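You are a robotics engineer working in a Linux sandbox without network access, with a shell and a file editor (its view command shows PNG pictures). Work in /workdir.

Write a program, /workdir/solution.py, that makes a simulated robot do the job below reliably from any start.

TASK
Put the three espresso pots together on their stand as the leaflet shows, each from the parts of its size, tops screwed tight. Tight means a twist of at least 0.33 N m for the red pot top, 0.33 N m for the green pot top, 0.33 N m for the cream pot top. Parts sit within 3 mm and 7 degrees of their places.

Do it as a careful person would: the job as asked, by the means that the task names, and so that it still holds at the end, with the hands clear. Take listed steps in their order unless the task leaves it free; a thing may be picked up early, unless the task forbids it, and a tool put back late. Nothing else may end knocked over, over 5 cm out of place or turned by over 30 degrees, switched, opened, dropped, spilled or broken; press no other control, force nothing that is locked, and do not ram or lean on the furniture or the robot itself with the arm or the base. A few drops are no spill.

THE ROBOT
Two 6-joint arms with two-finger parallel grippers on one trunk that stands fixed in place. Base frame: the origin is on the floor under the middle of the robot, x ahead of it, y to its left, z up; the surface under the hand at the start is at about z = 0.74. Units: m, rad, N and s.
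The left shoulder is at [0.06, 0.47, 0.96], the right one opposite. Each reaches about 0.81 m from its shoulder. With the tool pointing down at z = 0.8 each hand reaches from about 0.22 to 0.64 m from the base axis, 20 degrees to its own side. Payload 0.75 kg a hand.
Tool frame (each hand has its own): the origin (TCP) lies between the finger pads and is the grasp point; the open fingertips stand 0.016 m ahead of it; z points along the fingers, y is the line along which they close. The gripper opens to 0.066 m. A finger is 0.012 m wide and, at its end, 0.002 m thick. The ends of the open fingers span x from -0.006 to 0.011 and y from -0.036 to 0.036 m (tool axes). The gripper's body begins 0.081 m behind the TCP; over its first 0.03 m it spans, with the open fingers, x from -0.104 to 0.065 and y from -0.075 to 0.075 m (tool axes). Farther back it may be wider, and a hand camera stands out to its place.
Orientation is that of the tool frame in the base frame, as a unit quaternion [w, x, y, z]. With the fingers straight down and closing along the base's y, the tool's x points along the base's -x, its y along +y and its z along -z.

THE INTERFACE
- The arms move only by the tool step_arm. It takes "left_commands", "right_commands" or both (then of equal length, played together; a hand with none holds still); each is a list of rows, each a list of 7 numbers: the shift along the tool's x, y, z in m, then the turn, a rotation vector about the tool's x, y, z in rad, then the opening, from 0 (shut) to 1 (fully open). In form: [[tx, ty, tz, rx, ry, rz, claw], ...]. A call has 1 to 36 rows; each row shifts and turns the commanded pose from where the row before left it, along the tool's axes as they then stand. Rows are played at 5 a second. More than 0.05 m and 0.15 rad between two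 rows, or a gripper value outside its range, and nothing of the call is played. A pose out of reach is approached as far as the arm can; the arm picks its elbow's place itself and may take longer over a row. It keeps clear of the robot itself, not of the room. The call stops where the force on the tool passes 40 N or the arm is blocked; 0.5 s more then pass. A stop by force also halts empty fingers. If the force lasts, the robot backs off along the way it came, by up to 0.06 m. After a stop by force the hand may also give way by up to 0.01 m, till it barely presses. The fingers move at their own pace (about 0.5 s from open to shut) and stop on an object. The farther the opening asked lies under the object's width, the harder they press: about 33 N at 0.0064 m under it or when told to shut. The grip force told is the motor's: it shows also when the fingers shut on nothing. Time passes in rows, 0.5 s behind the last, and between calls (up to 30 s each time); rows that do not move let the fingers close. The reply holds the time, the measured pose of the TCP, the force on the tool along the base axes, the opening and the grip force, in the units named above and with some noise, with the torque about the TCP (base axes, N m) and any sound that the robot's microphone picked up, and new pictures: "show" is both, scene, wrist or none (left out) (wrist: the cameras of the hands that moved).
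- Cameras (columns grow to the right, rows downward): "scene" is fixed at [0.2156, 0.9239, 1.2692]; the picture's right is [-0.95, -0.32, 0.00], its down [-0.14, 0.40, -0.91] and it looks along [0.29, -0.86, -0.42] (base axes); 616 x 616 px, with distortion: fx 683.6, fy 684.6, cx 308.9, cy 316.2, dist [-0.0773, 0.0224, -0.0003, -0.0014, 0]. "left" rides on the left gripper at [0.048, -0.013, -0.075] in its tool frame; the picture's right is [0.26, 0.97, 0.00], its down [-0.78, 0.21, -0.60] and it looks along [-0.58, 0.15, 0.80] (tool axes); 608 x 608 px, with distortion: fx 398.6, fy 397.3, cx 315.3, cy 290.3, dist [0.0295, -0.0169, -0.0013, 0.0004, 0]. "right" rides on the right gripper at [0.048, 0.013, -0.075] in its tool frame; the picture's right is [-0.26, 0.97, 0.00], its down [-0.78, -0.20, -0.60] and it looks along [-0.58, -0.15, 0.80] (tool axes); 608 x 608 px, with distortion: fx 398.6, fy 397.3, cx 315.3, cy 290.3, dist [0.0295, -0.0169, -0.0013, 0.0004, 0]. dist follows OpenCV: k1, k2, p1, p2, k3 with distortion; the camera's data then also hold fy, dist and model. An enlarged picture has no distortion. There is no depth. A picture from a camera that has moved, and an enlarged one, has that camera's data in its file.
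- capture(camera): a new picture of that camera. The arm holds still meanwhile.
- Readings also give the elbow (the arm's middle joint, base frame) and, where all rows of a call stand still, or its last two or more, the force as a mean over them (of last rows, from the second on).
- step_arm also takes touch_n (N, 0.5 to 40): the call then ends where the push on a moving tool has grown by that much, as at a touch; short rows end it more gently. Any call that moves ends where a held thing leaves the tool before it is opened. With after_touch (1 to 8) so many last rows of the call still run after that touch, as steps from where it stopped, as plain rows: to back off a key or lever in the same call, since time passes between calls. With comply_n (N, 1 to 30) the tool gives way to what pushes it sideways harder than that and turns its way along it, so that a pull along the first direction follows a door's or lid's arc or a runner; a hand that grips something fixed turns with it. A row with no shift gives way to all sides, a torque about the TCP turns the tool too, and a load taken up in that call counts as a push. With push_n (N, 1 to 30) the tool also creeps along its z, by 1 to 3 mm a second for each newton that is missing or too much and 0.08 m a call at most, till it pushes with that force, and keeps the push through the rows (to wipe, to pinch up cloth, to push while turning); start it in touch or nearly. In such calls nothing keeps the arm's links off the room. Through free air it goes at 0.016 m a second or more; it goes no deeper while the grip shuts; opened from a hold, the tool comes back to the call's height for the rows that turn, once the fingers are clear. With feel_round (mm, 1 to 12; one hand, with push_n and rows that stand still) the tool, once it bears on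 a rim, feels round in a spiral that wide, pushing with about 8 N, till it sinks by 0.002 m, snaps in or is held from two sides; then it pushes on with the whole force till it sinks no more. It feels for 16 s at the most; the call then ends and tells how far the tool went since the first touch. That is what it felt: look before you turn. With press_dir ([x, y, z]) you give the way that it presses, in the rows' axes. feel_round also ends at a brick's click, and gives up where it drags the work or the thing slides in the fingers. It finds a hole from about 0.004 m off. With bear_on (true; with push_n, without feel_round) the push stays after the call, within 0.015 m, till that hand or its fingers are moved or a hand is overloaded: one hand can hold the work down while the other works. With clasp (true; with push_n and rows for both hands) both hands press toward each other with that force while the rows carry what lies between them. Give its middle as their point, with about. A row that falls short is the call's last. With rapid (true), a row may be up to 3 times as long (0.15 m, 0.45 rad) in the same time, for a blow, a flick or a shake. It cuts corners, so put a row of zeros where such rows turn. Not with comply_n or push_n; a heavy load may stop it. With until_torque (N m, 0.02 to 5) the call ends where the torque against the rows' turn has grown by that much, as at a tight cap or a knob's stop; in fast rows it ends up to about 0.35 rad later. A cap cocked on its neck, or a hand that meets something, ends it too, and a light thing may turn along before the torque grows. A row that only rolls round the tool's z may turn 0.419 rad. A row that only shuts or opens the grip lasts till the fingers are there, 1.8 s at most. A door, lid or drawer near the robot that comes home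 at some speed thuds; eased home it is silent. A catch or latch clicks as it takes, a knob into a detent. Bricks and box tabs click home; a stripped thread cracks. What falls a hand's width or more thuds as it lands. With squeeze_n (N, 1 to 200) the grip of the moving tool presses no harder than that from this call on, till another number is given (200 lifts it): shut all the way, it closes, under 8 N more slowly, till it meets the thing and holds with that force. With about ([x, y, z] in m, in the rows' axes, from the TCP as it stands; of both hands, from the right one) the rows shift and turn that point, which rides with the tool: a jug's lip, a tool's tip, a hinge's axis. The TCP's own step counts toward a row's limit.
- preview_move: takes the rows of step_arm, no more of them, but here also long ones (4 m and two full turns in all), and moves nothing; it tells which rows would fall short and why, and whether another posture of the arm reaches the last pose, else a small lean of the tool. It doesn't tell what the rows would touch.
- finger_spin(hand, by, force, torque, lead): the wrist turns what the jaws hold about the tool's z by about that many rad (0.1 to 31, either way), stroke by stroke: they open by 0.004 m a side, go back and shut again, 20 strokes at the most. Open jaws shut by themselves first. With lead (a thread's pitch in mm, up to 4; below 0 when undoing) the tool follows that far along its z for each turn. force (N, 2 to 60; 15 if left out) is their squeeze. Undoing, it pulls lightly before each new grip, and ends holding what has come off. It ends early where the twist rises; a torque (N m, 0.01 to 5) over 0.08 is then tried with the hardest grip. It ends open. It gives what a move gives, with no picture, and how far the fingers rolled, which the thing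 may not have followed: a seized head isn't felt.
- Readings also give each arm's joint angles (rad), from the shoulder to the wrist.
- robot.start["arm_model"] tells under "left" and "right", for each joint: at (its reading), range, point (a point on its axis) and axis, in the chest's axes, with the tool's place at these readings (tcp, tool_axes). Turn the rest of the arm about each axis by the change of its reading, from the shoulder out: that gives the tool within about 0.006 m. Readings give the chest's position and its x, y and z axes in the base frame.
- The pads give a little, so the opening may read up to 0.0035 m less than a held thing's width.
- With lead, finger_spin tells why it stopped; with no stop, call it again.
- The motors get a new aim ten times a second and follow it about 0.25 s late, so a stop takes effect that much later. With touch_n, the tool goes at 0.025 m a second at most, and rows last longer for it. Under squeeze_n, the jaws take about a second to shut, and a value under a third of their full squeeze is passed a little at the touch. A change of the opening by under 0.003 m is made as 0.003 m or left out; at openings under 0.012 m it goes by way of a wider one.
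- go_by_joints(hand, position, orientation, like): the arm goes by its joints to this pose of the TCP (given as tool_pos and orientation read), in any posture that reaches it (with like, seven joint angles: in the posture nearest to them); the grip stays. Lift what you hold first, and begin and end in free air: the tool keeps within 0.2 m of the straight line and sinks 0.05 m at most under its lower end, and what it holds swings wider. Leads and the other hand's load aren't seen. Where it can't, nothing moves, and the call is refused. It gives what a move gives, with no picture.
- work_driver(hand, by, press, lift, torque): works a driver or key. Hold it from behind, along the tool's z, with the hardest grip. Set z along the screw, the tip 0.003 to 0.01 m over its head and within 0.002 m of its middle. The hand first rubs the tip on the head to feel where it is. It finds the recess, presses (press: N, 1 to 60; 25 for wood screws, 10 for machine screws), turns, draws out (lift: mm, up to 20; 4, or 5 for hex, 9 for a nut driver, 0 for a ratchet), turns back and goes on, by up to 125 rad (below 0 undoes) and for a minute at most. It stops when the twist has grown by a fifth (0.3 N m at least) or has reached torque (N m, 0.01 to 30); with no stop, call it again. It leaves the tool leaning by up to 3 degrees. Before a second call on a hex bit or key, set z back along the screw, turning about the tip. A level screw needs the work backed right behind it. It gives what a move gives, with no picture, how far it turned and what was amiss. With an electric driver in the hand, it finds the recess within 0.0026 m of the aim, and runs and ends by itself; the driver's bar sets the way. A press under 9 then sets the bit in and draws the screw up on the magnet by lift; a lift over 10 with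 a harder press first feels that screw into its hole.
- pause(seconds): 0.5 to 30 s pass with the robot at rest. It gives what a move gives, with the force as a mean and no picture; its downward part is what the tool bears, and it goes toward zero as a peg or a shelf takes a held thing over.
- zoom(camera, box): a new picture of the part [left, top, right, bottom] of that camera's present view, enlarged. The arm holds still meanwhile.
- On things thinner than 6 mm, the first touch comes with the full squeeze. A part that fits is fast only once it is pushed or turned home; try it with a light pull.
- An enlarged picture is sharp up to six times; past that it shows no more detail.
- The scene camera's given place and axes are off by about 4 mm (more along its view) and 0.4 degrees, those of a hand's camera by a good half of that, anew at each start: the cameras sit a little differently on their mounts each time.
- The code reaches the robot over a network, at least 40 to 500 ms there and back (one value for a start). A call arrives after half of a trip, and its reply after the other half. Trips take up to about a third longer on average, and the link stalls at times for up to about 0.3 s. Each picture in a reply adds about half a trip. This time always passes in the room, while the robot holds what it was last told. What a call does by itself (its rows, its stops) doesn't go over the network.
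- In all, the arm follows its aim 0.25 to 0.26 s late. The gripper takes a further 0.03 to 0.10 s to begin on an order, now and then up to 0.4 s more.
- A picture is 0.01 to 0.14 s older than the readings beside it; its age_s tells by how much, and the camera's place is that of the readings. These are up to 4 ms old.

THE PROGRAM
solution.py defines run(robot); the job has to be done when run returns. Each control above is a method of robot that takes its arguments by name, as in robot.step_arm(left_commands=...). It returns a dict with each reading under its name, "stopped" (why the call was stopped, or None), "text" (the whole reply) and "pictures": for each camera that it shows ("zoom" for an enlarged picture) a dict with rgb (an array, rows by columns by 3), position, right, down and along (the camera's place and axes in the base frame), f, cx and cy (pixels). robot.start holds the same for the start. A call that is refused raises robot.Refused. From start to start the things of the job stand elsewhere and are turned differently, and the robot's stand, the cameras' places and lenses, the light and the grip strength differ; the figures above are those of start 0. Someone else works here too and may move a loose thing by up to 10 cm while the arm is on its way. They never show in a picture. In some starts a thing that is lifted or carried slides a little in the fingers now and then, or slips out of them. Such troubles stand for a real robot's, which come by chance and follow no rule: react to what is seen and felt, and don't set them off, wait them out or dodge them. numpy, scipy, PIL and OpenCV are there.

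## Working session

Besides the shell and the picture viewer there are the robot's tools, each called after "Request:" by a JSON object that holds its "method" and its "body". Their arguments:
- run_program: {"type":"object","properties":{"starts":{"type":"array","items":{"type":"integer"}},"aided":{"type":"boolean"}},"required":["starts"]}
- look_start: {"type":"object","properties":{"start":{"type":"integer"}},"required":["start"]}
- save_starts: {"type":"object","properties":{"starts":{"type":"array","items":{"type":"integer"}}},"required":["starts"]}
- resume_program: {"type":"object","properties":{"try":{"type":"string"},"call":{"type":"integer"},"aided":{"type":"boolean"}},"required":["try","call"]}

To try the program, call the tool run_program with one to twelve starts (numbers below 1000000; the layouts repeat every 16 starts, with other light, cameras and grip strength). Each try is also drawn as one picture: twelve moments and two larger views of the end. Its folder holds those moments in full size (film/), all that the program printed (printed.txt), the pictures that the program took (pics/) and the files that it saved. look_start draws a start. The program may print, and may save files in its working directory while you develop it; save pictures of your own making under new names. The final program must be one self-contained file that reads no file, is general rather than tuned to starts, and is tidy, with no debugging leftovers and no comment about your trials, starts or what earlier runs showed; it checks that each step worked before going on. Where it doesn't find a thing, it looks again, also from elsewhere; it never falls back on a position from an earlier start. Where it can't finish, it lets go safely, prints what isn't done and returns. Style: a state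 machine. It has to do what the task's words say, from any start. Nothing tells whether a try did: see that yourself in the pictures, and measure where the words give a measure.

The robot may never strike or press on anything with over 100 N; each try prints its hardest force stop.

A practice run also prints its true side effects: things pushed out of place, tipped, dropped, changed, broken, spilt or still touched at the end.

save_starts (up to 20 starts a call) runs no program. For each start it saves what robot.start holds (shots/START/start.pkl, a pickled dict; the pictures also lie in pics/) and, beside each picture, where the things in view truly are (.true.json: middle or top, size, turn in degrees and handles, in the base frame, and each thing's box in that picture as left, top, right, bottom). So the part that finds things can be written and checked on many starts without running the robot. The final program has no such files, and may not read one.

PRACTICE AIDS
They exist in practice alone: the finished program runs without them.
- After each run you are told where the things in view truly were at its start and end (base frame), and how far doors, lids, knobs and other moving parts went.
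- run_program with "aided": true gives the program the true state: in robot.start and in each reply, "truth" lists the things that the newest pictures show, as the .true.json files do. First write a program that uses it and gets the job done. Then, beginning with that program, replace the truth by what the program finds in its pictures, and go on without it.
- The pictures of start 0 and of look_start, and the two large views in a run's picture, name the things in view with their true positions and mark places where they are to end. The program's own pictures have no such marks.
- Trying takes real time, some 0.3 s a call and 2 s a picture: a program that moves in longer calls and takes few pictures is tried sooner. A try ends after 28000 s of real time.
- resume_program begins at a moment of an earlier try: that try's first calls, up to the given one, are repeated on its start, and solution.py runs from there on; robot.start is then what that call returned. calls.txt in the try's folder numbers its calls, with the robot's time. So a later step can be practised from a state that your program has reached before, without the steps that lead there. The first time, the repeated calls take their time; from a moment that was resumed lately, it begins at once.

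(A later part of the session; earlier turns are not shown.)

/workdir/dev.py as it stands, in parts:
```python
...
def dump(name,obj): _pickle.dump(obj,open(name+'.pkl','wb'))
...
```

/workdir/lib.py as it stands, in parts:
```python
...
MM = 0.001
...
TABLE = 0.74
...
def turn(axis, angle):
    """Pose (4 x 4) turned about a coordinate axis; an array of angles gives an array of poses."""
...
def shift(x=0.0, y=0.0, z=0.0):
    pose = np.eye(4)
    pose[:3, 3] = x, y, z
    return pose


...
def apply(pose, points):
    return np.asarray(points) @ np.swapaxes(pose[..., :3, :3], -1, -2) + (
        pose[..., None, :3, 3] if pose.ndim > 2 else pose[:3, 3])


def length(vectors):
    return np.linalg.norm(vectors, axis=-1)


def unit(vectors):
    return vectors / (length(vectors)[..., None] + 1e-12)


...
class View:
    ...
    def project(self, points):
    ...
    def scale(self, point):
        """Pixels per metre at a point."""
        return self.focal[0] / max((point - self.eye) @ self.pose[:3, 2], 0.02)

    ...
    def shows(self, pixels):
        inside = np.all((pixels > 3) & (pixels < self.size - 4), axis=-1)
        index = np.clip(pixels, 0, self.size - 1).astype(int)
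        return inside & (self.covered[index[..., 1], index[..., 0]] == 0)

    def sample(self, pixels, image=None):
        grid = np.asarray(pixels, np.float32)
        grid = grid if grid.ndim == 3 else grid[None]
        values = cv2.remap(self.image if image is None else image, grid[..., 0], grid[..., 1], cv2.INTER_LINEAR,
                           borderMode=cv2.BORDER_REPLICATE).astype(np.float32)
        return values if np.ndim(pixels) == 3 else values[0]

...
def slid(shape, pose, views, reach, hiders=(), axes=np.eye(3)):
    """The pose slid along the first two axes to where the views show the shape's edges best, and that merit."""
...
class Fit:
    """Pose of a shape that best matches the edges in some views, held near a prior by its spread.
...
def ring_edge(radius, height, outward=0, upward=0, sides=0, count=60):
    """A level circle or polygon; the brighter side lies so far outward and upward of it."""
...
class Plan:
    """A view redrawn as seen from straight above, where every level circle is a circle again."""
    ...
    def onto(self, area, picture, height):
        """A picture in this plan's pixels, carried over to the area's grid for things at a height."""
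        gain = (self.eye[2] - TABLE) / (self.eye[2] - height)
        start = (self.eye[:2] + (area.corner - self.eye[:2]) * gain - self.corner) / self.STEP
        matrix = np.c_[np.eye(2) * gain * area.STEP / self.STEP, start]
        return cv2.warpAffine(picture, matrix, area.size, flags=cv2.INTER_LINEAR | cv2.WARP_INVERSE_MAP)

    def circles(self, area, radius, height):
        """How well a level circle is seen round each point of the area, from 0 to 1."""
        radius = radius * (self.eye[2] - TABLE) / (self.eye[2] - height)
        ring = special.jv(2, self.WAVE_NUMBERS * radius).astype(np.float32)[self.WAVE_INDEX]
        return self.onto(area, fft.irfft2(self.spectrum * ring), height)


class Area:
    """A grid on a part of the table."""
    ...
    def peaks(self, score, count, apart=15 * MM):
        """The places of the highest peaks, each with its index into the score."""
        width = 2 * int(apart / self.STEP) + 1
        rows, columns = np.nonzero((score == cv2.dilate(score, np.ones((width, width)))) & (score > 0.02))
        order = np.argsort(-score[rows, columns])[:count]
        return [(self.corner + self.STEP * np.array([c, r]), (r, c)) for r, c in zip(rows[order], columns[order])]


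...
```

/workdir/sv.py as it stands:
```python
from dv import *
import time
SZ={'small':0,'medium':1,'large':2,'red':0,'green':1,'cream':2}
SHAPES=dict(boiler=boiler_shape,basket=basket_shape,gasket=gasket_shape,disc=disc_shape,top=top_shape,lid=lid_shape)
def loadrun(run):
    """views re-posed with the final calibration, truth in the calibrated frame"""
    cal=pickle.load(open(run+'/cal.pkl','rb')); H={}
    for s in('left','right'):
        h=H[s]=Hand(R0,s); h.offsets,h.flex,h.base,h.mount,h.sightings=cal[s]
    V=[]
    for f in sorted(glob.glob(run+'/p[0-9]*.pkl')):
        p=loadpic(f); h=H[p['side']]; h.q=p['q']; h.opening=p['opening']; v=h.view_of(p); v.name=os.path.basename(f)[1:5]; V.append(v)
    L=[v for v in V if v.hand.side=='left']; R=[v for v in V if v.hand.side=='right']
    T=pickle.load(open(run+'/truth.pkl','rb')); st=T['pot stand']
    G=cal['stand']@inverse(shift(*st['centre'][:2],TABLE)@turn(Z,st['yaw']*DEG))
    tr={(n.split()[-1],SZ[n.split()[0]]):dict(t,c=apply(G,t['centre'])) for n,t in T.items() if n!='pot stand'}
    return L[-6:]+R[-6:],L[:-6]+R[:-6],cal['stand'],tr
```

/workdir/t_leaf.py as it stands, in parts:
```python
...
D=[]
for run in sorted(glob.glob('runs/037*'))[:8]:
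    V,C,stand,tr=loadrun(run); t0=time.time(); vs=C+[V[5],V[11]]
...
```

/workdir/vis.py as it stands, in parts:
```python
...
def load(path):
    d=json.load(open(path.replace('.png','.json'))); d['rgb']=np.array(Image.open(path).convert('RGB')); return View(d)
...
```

View /workdir/v/a.png

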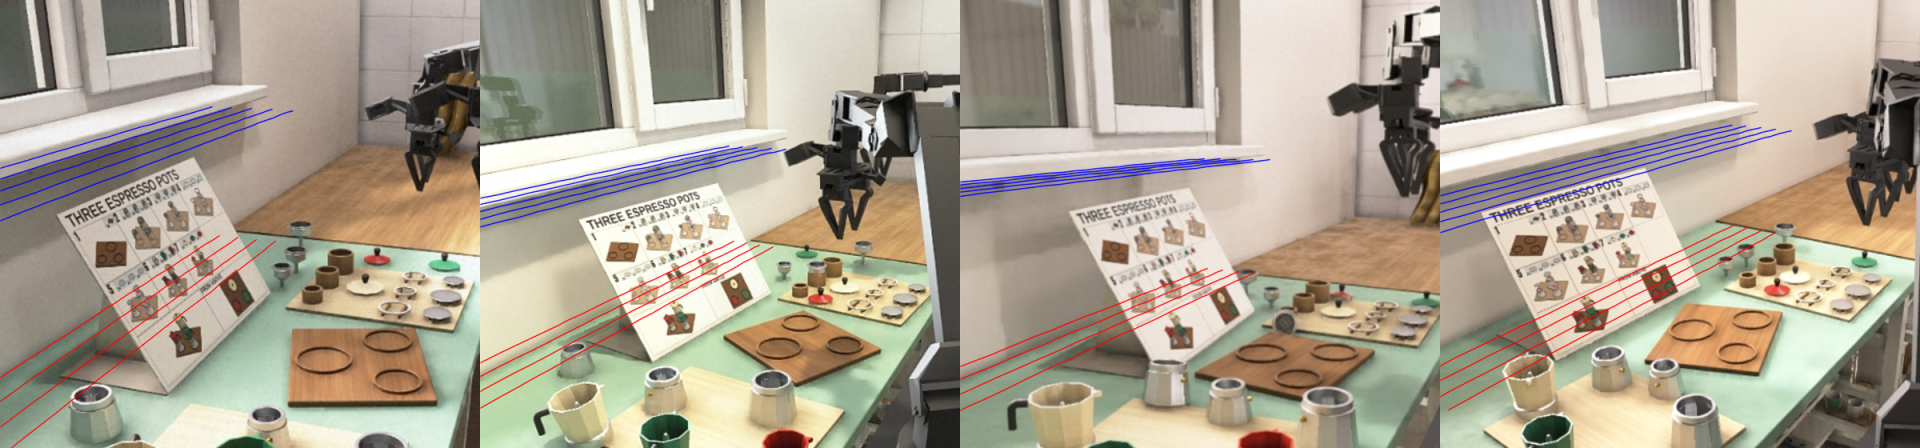

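```bash
cd /workdir; cat > t_ver.py <<'E'
from sv import *
SHAPES['cup']=cup_shape
LIFTS=dict(boiler=(0,4,8,12),top=(0,4,8,12),basket=(0,8,11),gasket=(0,8,15),disc=(0,8,15),lid=(0,4,8),cup=(8,))
def patch(kind,sh):
    r,z=sh.rims[0][:2]
    rr={'gasket':[r-2.25],'lid':[.55*r,.8*r]}.get(kind,[.4*r,.7*r])
    return np.vstack([ring_edge(x*MM,z*MM,count=16)[:,:3] for x in rr])
out=[]
for run in sorted(glob.glob('runs/037*'))[int(sys.argv[1]):int(sys.argv[2])]:
    V,C,stand,tr=loadrun(run); t0=time.time()
    plans=[Plan(v) for v in V]; area=Area(np.array([.2,-.75]),np.array([.9,.7]))
    for kind in SHAPES:
        for k in range(3):
            sh=SHAPES[kind](k); maps=[]
            for lift in LIFTS[kind]:
                tot=0;n=1
                for r,z,*_ in sh.rims[:2]:
                    r*=.97 if kind in('top','lid') else 1
                    for p in plans:
                        tot=tot+p.circles(area,r*MM,TABLE+(z+lift)*MM); n=n+p.onto(area,p.shown,TABLE+(z+lift)*MM)
                maps.append(tot/n)
            S=np.max(maps,0); A=np.argmax(maps,0)
            for p,ix in area.peaks(S,12):
                P=shift(*p,TABLE+LIFTS[kind][A[ix]]*MM); ring=apply(P,sh.rings[:60:5,:3])
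                vs=sorted(V,key=lambda v:-v.shows(v.project(ring)).mean()**2*v.scale(P[:3,3])*unit(v.eye-P[:3,3])[2])[:3]
                res=[];cols=[]
                for v in vs:
                    Q=max((slid(sh,P@turn(Z,a),[v],.006) for a in((0,.21,.42) if sh.faceted[1] else(0,))),key=lambda f:f[1])[0]
                    f=Fit(sh,Q,(.005,.005,.003,.05,.05,.3),[v],np.array([3,2,1.5])*MM); res.append((f.support*(f.count+10),f.count))
                    px=v.project(apply(f.pose,patch(kind,sh))); cols.append(v.sample(px)[v.shows(px)])
                res=np.array(res); cols=np.vstack(cols); col=np.median(cols,0) if len(cols) else np.ones(3)
                near=min(tr,key=lambda n:length(tr[n]['c'][:2]-p)); d=length(tr[near]['c'][:2]-p)
                out.append(dict(run=run[-2:],kind=kind,k=k,p=p,ring=S[ix],sup=res[:,0].sum()/(res[:,1].sum()+20),col=col,near=near if d<.025 else None,lift=LIFTS[kind][A[ix]]))
    print(run,time.time()-t0,flush=True)
pickle.dump(out,open('/tmp/ver%s.pkl'%sys.argv[1],'wb'))
E
export OMP_NUM_THREADS=1; python3 t_ver.py 0 4 & python3 t_ver.py 4 8; wait
cat > t_ver2.py <<'E'
from sv import *
O=pickle.load(open('/tmp/ver0.pkl','rb'))+pickle.load(open('/tmp/ver4.pkl','rb'))
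def ch(c): return '%.2f,%.2f,%d'%(np.log((c[0]+4)/(c[1]+4)),np.log((c[2]+4)/(c[1]+4)),c.mean())
for kind in list(SHAPES)+['cup']:
  for k in range(3):
    L=[o for o in O if o['kind']==kind and o['k']==k]
    T=[o for o in L if o['near']==(kind,k)] if kind not in('top','cup') else [max([o for o in L if o['run']==r],key=lambda o:o['sup']) for r in sorted({o['run'] for o in L})]
    F=sorted([o for o in L if not any(o is t for t in T)],key=lambda o:-o['sup'])[:4]
    print(kind,k,' '.join('%.2f(%s)'%(o['sup'],ch(o['col'])) for o in T)); print('     F',' '.join('%.2f(%s)%s'%(o['sup'],ch(o['col']),o['near'] and o['near'][0]+str(o['near'][1])) for o in F))
E
python3 t_ver2.py
```

```text
runs/037_start16 14.433095216751099
runs/037_start20 14.688000917434692
runs/037_start21 14.031237840652466
runs/037_start17 14.953326225280762
runs/037_start18 14.114484548568726
runs/037_start22 15.459645748138428
runs/037_start19 14.50318431854248
runs/037_start23 15.938034534454346
boiler 0 0.62(0.03,-0.03,145) 0.51(0.03,-0.03,119) 0.60(0.03,-0.03,133) 0.67(0.04,0.00,92) 0.78(0.05,-0.04,82) 0.75(0.07,-0.05,117) 0.78(0.03,-0.06,92) 0.70(0.02,-0.08,118)
     F 0.59(0.24,-0.35,38)None 0.57(0.27,-0.50,33)None 0.56(0.28,-0.54,31)None 0.56(0.27,-0.44,53)None
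boiler 1 0.77(0.02,-0.02,138) 0.66(0.03,-0.06,122) 0.70(0.04,-0.04,127) 0.77(0.02,0.01,99) 0.81(0.03,-0.02,81) 0.51(0.07,-0.04,143) 0.75(0.01,-0.01,106) 0.71(0.02,-0.07,107)
     F 0.59(0.24,-0.46,44)None 0.58(0.25,-0.45,42)None 0.56(0.30,-0.47,44)None 0.56(0.10,-0.29,206)gasket2
boiler 2 0.66(0.02,-0.02,136) 0.55(0.02,-0.03,121) 0.56(0.03,-0.02,130) 0.61(0.05,-0.03,159) 0.55(0.05,-0.05,96) 0.55(0.08,-0.05,145) 0.72(0.04,-0.07,90) 0.64(0.03,-0.08,99)
     F 0.47(0.03,0.02,134)basket2 0.40(0.27,-0.37,173)None 0.39(0.02,-0.07,116)boiler1 0.39(0.02,-0.02,140)boiler1
basket 0 0.65(0.02,-0.02,89) 0.65(0.02,-0.05,108) 0.61(0.02,-0.04,72) 0.73(0.02,0.02,121) 0.66(0.04,-0.06,73) 0.63(0.04,-0.04,98) 0.65(-0.01,-0.02,80) 0.62(0.02,-0.06,54)
     F 0.60(0.16,-0.29,132)gasket0 0.58(0.17,-0.34,156)gasket0 0.58(0.17,-0.20,125)gasket0 0.55(0.03,-0.05,90)boiler0
basket 1 0.73(0.01,-0.03,108) 0.74(0.02,-0.07,152) 0.76(0.04,-0.05,92) 0.76(0.02,0.02,71) 0.71(0.03,-0.05,126) 0.74(-0.01,-0.03,91) 0.71(0.02,-0.06,60)
     F 0.58(0.15,-0.27,181)gasket1 0.55(0.06,-0.00,96)boiler0 0.55(0.17,-0.20,159)gasket1 0.54(0.09,-0.29,209)gasket2
basket 2 0.71(0.02,-0.00,113) 0.64(0.01,-0.06,175) 0.82(0.03,-0.05,134) 0.80(0.02,0.02,126) 0.75(0.04,-0.08,92) 0.55(0.05,-0.04,90) 0.77(-0.02,0.00,156) 0.76(0.01,-0.06,61)
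     F 0.46(0.01,-0.06,108)boiler1 0.45(0.05,-0.05,102)boiler2 0.45(0.03,-0.05,121)boiler1 0.45(0.08,-0.05,141)boiler2
gasket 0 0.90(0.01,-0.03,246) 0.80(0.00,-0.02,252) 0.91(0.00,-0.04,212) 0.87(0.02,-0.02,221) 0.86(0.05,-0.10,232) 0.85(0.00,-0.01,252) 0.89(-0.00,-0.03,246) 0.90(-0.01,-0.03,236)
     F 0.45(0.00,-0.00,254)disc0 0.43(-0.00,-0.00,253)disc0 0.40(0.03,-0.00,202)basket0 0.40(-0.00,-0.01,212)disc0
gasket 1 0.83(0.00,-0.01,253) 0.82(0.00,-0.01,253) 0.87(0.01,-0.06,205) 0.85(0.01,-0.00,236) 0.83(0.00,-0.03,251) 0.86(0.00,-0.02,251) 0.90(0.00,-0.02,252) 0.88(0.04,-0.11,195)
     F 0.58(0.00,-0.00,253)None 0.51(-0.04,-0.07,150)None 0.45(-0.01,-0.02,229)disc1 0.42(-0.01,0.01,247)disc1
gasket 2 0.19(0.08,-0.21,208) 0.85(0.00,-0.02,252) 0.88(0.01,-0.05,215) 0.90(0.02,-0.02,233) 0.89(0.05,-0.11,229) 0.80(0.00,-0.02,250) 0.91(-0.01,-0.03,235) 0.89(-0.02,-0.02,239)
     F 0.57(-0.00,-0.05,197)None 0.53(0.02,-0.19,158)None 0.47(-0.14,-0.17,112)None 0.46(-0.00,0.01,242)disc2
disc 0 0.74(-0.00,-0.00,254) 0.84(-0.00,-0.00,254) 0.80(-0.01,-0.01,217) 0.73(-0.01,0.02,241) 0.78(0.00,0.00,254) 0.78(-0.00,-0.00,254) 0.82(-0.00,-0.00,254) 0.79(-0.00,-0.03,211)
     F 0.87(0.16,-0.32,136)gasket0 0.85(0.20,-0.29,122)gasket0 0.84(0.13,-0.26,164)gasket1 0.83(0.13,-0.27,168)gasket1
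disc 1 0.77(0.00,-0.01,251) 0.71(0.01,-0.08,219) 0.79(-0.01,-0.01,231) 0.79(-0.01,0.02,245) 0.81(0.02,-0.04,242) 0.77(0.00,-0.01,252) 0.84(-0.02,-0.00,242) 0.77(-0.02,-0.02,219)
     F 0.84(0.15,-0.27,154)gasket2 0.83(0.15,-0.34,180)gasket1 0.83(0.19,-0.29,100)gasket1 0.83(0.20,-0.31,133)gasket2
disc 2 0.65(0.00,-0.00,245) 0.77(-0.00,0.00,254) 0.83(0.01,-0.03,206) 0.82(-0.01,0.02,241) 0.84(0.01,-0.05,248) 0.82(0.00,0.00,254) 0.78(-0.02,0.00,253) 0.78(-0.02,-0.00,238)
     F 0.86(0.19,-0.31,157)gasket2 0.85(0.14,-0.25,144)gasket2 0.84(0.15,-0.30,121)gasket2 0.84(0.16,-0.24,137)gasket2
top 0 0.62(0.69,-0.15,52) 0.63(0.99,-0.15,42) 0.77(0.89,-0.12,47) 0.72(0.90,-0.14,52) 0.74(1.05,-0.22,50) 0.78(0.74,-0.08,61) 0.71(1.08,-0.26,42) 0.40(-0.49,-0.36,31)
     F 0.44(0.31,-0.32,128)None 0.42(0.38,-0.39,111)None 0.42(0.04,-0.01,157)boiler2 0.41(-0.39,-0.26,50)None
top 1 0.74(-0.43,-0.30,49) 0.63(-0.44,-0.36,48) 0.69(-0.26,-0.24,40) 0.67(-0.39,-0.39,29) 0.40(0.15,-0.37,72) 0.41(0.17,-0.27,115) 0.73(-0.52,-0.45,32) 0.64(-0.50,-0.39,32)
     F 0.53(0.31,-0.35,127)None 0.47(0.27,-0.24,162)None 0.46(0.86,-0.09,56)None 0.45(0.11,-0.31,131)None
top 2 0.76(0.14,-0.32,140) 0.68(0.11,-0.30,121) 0.29(0.31,-0.32,139) 0.70(0.17,-0.30,80) 0.73(0.18,-0.38,77) 0.79(0.17,-0.28,120) 0.73(0.15,-0.36,84) 0.65(0.14,-0.38,102)
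     F 0.44(-0.56,-0.44,21)None 0.37(-0.42,-0.36,49)None 0.32(0.71,-0.26,92)None 0.31(0.76,-0.15,75)None
lid 0 0.78(1.01,-0.16,127) 0.80(0.99,-0.19,125) 0.74(1.08,-0.19,100) 0.86(1.20,-0.17,104) 0.73(0.99,-0.22,72) 0.53(1.00,-0.20,122) 0.74(0.91,-0.13,116) 0.75(1.09,-0.21,116)
     F 0.60(-0.01,0.00,253)disc2 0.49(-0.49,-0.32,109)lid1 0.46(0.15,-0.23,121)gasket2 0.46(-0.56,-0.38,120)lid1
lid 1 0.74(-0.52,-0.32,144) 0.70(-0.55,-0.37,120) 0.74(-0.59,-0.37,104) 0.74(-0.50,-0.25,85) 0.80(-0.52,-0.35,95) 0.81(-0.57,-0.35,123) 0.64(-0.51,-0.33,112) 0.79(-0.61,-0.37,113)
     F 0.68(1.13,-0.17,108)lid0 0.54(0.90,-0.15,113)lid0 0.52(0.95,-0.21,120)lid0 0.52(0.93,-0.20,127)lid0
lid 2 0.83(0.01,-0.07,244) 0.81(-0.00,-0.06,249) 0.83(0.02,-0.14,205) 0.84(0.06,-0.17,199) 0.85(0.10,-0.25,198) 0.80(0.01,-0.12,230) 0.86(0.03,-0.19,213) 0.82(0.01,-0.16,212)
     F 0.57(-0.53,-0.35,94)lid1 0.55(-0.62,-0.38,113)lid1 0.54(-0.49,-0.25,84)lid1 0.52(-0.56,-0.35,101)lid1
cup 0 0.73(0.27,-0.44,57) 0.72(0.25,-0.44,58) 0.68(0.28,-0.46,50) 0.68(0.29,-0.41,43) 0.74(0.26,-0.47,36) 0.64(0.29,-0.44,69) 0.75(0.27,-0.48,37) 0.80(0.36,-0.59,33)
     F 0.56(0.02,-0.03,90)basket0 0.50(0.01,-0.05,106)basket0 0.48(-0.02,-0.04,87)basket0 0.47(0.02,-0.05,60)basket0
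cup 1 0.70(0.27,-0.44,53) 0.70(0.25,-0.44,58) 0.54(0.15,-0.27,138) 0.71(0.18,-0.20,160) 0.73(0.28,-0.50,33) 0.67(0.29,-0.44,70) 0.61(0.04,-0.05,92) 0.75(0.28,-0.54,31)
     F 0.73(0.05,-0.04,83)boiler0 0.70(0.24,-0.36,38)None 0.57(0.04,0.00,93)boiler0 0.56(0.17,-0.27,175)gasket1
cup 2 0.73(0.26,-0.41,69) 0.70(0.10,-0.29,206) 0.68(0.30,-0.47,44) 0.68(0.02,0.02,99) 0.73(0.27,-0.43,41) 0.64(0.28,-0.43,71) 0.76(0.26,-0.46,44) 0.78(0.30,-0.52,29)
     F 0.71(0.04,-0.02,80)boiler1 0.69(0.25,-0.47,70)None 0.63(0.02,-0.02,135)boiler1 0.59(-0.01,-0.01,91)basket1
```

```bash
cd /workdir; for r in 013 017 029 030; do echo "== $r"; sed -n '/^def run/,$p' runs/${r}_start0/solution.py | cut -c1-260; done; cut -c1-150 runs/017_start0/printed.txt | head -50; grep -v '^ *$' runs/013_start0/printed.txt | cut -c1-150 | tail -16
```

```text
== 013
def run(robot):
    robot=Rec(robot); s=restore(robot,'010_start0/ck0036.pkl'); robot.scene=s.scene
    for h in s.hands: h.trim=np.zeros(6)
    h=s.hands[0];P=s.parts
    for k in (2,0):
        b=P['boiler',k]; s.transfer(h,b,b.shape.height-.008,.046+.008*k,20,0,None,.009,0)
    s.park(h); checkpoint(robot,s); h=s.hands[1]
    for k in (0,2):
        b=P['basket',k]; s.transfer(h,b,b.shape.height-.007,.044+.008*k,8,.0085,P['boiler',k],.02+.002*k,.003,.03)
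        checkpoint(robot,s)
    for k in (0,2):
        s.shut=.045+.008*k-.003
        b=P['gasket',k]; s.transfer(h,b,-.0005,.045+.008*k,200,P['basket',k].shape.height-.0035,P['basket',k],.006,0)
        checkpoint(robot,s)
    s.shut=0
    for k in (0,2):
        b=P['disc',k]; s.transfer(h,b,.001,.045+.008*k,5,.0005,P['gasket',k],.0055,0)
        checkpoint(robot,s)
    s.park(h); checkpoint(robot,s)
== 017
def run(robot):
    robot=Rec(robot); s=restore(robot,'013_start0/ck0174.pkl'); robot.scene=s.scene
    P=s.parts; h=s.hands[0]; s.go(h,shift(.2,.62,1.03)@tool_down(.7)); h=s.hands[1]
    for k in (0,2):
        s.wall=.0202+.004*k; b=P['gasket',k]
        s.transfer(h,b,.0008,.002,10,P['basket',k].shape.height-.0035,P['basket',k],.008,0)
    checkpoint(robot,s); s.wall=0
    for k in (0,2):
        b=P['disc',k]; s.transfer(h,b,-.0005,.045+.008*k,8,.0005,P['gasket',k],.008,0)
        checkpoint(robot,s)
        az=h.heading_to(b.pose[:3,3]); lean=(.2,0,.6)[k]
        for d in ((-.6,.6),0,(-.4,.4))[k]:
            s.pinch(h,P['boiler',k],az+d,lean)
            scenezoom(s.robot,b.pose[:3,3],.05,'pinched')
            f=s.measure(h,b,spread=(.003,.003,.002,.05,.05,.3)); print('  now',mm(f.pose[:3,3]-P['boiler',k].pose[:3,3]),tilt_of(f.pose)/DEG)
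        h.glide(shift(z=.07)@h.pose())
    s.park(h); checkpoint(robot,s)
== 029
def run(robot):
    robot=Rec(robot); s=restore(robot,'017_start0/ck0354.pkl'); robot.scene=s.scene
    P=s.parts; h,o=s.hands; s.park(o); s.park(h)
    for k,(x,y,yaw) in enumerate([(.380,.393,179),(.508,.337,90),(.620,.401,-68)]):
        b=P['top',k]=Part('top',k,shift(x,y,.748)@turn(Z,yaw*DEG+.314)); H=b.shape.height
        c=apply(b.pose,[0,0,H]); az=h.heading_to(c)
        V=h.facing(c,.16,tool_down(az,0)); s.go(h,shift(z=.05)@V,0); h.glide(V,rest=1)
        f=s.measure(h,b); b.pose=f.pose; print('top',f.support,mm(b.pose[:3,3]))
        opts=[]
        for facet in(0,1,2,3,5,6,7,8):
            for flip in(1,-1):
                g=wall_grip(k,facet,.58,flip); G=b.pose@g
                d=wrapped(np.arctan2(G[1,2],G[0,2])-az)
                m=min(h.margin(h.joints(shift(z=z)@G)) for z in(0,.05,.12))
                near=-(G[:3,3]-c)@[np.cos(az),np.sin(az),0]
                if m>.05 and near>0: opts.append((abs(abs(d)-.7),facet,flip,d,m))
        _,facet,flip,d,m=min(opts); print(facet,flip,d,m)
        g=wall_grip(k,facet,.58,flip); G=b.pose@g; h.claw=.016/FULL_OPENING
        s.go(h,shift(z=.08)@G,0); h.glide(shift(z=.025)@G,speed=.4); h.settle(shift(z=.022)@G,Fingers.TIP,across=.001,along=.002)
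        h.glide(G,speed=.2); h.settle(G,Fingers.TIP,across=.001,along=.001)
        try: h.grip(0,rest=1,squeeze_n=200)
        except Trouble as e: print(e)
        rep(h,'gripped',G,Fingers.TIP); b.grip=inverse(G)@b.pose; s.held(h,b,h.look(),(.002,.002,.002,.05,.05,.05))
        h.glide(shift(z=.02)@G,speed=.3); h.glide(shift(z=.1)@G,rest=1); scenezoom(robot,apply(b.pose,[0,0,H+.08]),.09)
        s.held(h,b,h.look(),(.002,.002,.002,.05,.05,.05))
        h.glide(shift(z=.12,y=.06)@G); h.glide(shift(z=.1)@G); h.read(robot.pause(seconds=15))
        s.held(h,b,h.look(),(.002,.002,.002,.05,.05,.05))
        if k==2: break
        G=s.tool_for(h,b,b.pose,np.arctan2(-G[0,1],G[1,1])); h.glide(shift(z=.01)@G,speed=.4); h.sink(G,b.grip[:3,3]); h.grip(.016,rest=1); h.glide(shift(z=.03)@G,speed=.3); h.glide(shift(z=.1)@G)
    checkpoint(robot,s)
== 030
def run(robot):
    robot=Rec(robot); s=restore(robot,'029_start0/ck0437.pkl'); robot.scene=s.scene
    P=s.parts; h,o=s.hands; k=2; b=P['top',k]; bo=P['boiler',k]; c=bo.pose[:3,3]; H=b.shape.height
    side_watch(s,o,c+[0,0,.08])
    seat=shift(*bo.pose[:3,3])@shift(z=bo.shape.height-.003)
    az=h.heading_to(c)
    G=max((s.tool_for(h,b,seat,az+d) for d in np.arange(-2,2,.05)),key=lambda G:min(h.margin(h.joints(shift(z=z)@G)) for z in(0,.06))); hd=np.arctan2(-G[0,1],G[1,1])
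    print(h.joints(G))
    s.go(h,shift(z=.07)@G,0); h.glide(shift(z=.025)@G,speed=.4,rest=1)
    s.held(h,b,h.look(),(.002,.002,.002,.05,.05,.05)); s.watch(o,c+[0,0,.09],.1); scenezoom(robot,c+[0,0,.09],.08)
    G=s.tool_for(h,b,seat,hd); p2=b.grip[:3,3]
    h.glide(shift(z=.016)@G,speed=.3); print(h.settle(shift(z=.015)@G,p2,across=.0005,along=.002)); rep(h,'above',G,p2); s.watch(o,c+[0,0,.07],.05); scenezoom(robot,c+[0,0,.09],.08); checkpoint(robot,s)
    print('left',mm(h.sink(G,p2))); rep(h,'down',G,p2); s.watch(o,c+[0,0,.07],.05); checkpoint(robot,s)
    h.grip(.016,rest=1); s.watch(o,c+[0,0,.07],.05); h.glide(shift(z=.03)@G,speed=.3); s.watch(o,c+[0,0,.07],.1); checkpoint(robot,s)
lean 0.15
gasket 0 call 178 sup 0.86 [1.8, -0.2, -0.3, 0.1, 0.3, 0.0]
  at [-0.0, 0.1, 0.3, -6.1, 2.8, -6.5] after [0.5, 0.4, 0.3] open 4.7 10.4
  held 189 sup 0.72 [-0.1, 0.1, -1.4, 29.2, 3.8, -4.4] tilt 1.7 open 4.7
  target 86 0.49 [0.2, 0.7, -0.3]
  above True [0.3, -0.2, 7.1]
  down 193 [0.6, 0.5, 5.1] [4.8, 8.5, 12.9]
  placed 0.77 [-0.3, -0.3, 1.1] tilt 0.1
lean 0.45
gasket 2 call 202 sup 0.76 [2.5, -0.2, -0.1, 0.1, 0.3, 0.1]
  at [-0.4, 0.7, -0.4, 3.5, 1.5, -1.9] after [3.9, -2.0, 0.0] open 4.4 10.6
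  held 214 sup 0.70 [1.8, -0.3, -1.9, 36.7, 24.6, -18.4] tilt 3.1 open 4.4
  target 126 0.37 [0.0, -0.6, -0.0]
  above False [0.7, 0.1, 4.5]
  down 225 [0.6, 0.1, 4.8] [-2.5, -2.8, 6.4]
  placed 0.56 [1.1, 0.6, 0.4] tilt 2.6
lean 0.15
disc 0 call 234 sup 0.85 [3.8, -0.0, -2.6, 0.1, 0.3, -0.1]
  at [0.8, -0.6, -0.3, 5.5, 4.5, 4.2] after [2.4, 0.2, -0.2] open 44.1 7.9
  held 248 sup 0.76 [-1.5, -0.3, -0.9, -3.8, -4.1, 14.9] tilt 0.2 open 44.1
  target 53 0.38 [0.7, -0.1, 0.1]
  above False [-0.2, 0.3, 5.6]
  down 259 [0.1, 0.5, 4.6] [1.2, 1.2, 6.0]
  placed 0.77 [-0.1, 0.9, -0.7] tilt 1.0
  pinch 45.4
  now [0.7, 0.6, 48.7] 1.1523553621336728
  pinch 45.4
  now [-0.3, 0.7, 51.3] 0.4896349630373922
lean 0.45
disc 2 call 299 sup 0.80 [3.5, 0.7, -0.8, 0.8, 0.4, -0.2]
  at [0.4, -0.1, 0.6, -0.9, -0.5, -0.7] after [0.1, -0.0, -0.1] open 59.7 7.4
  held 308 sup 0.78 [0.0, -0.2, -0.4, 0.2, -4.4, -2.3] tilt 0.2 open 59.7
  target 62 0.34 [-1.8, -1.2, -0.1]
  above False [0.5, -0.3, 4.7]
  down 319 [0.4, 0.2, 4.0] [-15.5, -13.9, 2.3]
  placed 0.80 [0.2, 0.4, -1.0] tilt 0.2
  pinch 61.2
  now [1.0, 0.1, 66.4] 0.16611456046094583
  pinch 61.2
  now [-0.2, 2.2, 66.7] 0.20402858645468067
                     ~~~~~~~~~~^^^^^^^^^^^^^^^^^^^^^^^^^^^^^^^^^^^^^^^^^^^^^^^^^^^^^^^^^^^^^^^^^^^^^^^^^^^^^^^^^^
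  File "solution.py", line 843, in transfer
    s.pick(h,b,height+.003*np.sin(lean),width,lean,squeeze,a0)
    ~~~~~~^^^^^^^^^^^^^^^^^^^^^^^^^^^^^^^^^^^^^^^^^^^^^^^^^^^^
  File "solution.py", line 825, in pick
    h.grip(s.shut,rest=0 if s.shut==0 else 3,squeeze_n=squeeze)
    ~~~~~~^^^^^^^^^^^^^^^^^^^^^^^^^^^^^^^^^^^^^^^^^^^^^^^^^^^^^
  File "solution.py", line 296, in grip
    return self.send([self.aim] * (1 + rest), **options)
           ~~~~~~~~~^^^^^^^^^^^^^^^^^^^^^^^^^^^^^^^^^^^^
  File "solution.py", line 739, in _logged
    try: return _send(self,aims,**o)
                ~~~~~^^^^^^^^^^^^^^^
  File "solution.py", line 202, in send
    raise Trouble(f"the {self.side} arm was stopped: {reply['stopped']}")
<run_path>.Trouble: the right arm was stopped: stopped in row 4 (right hand): the held thing left the tool; the commanded pose is now the measured one
```

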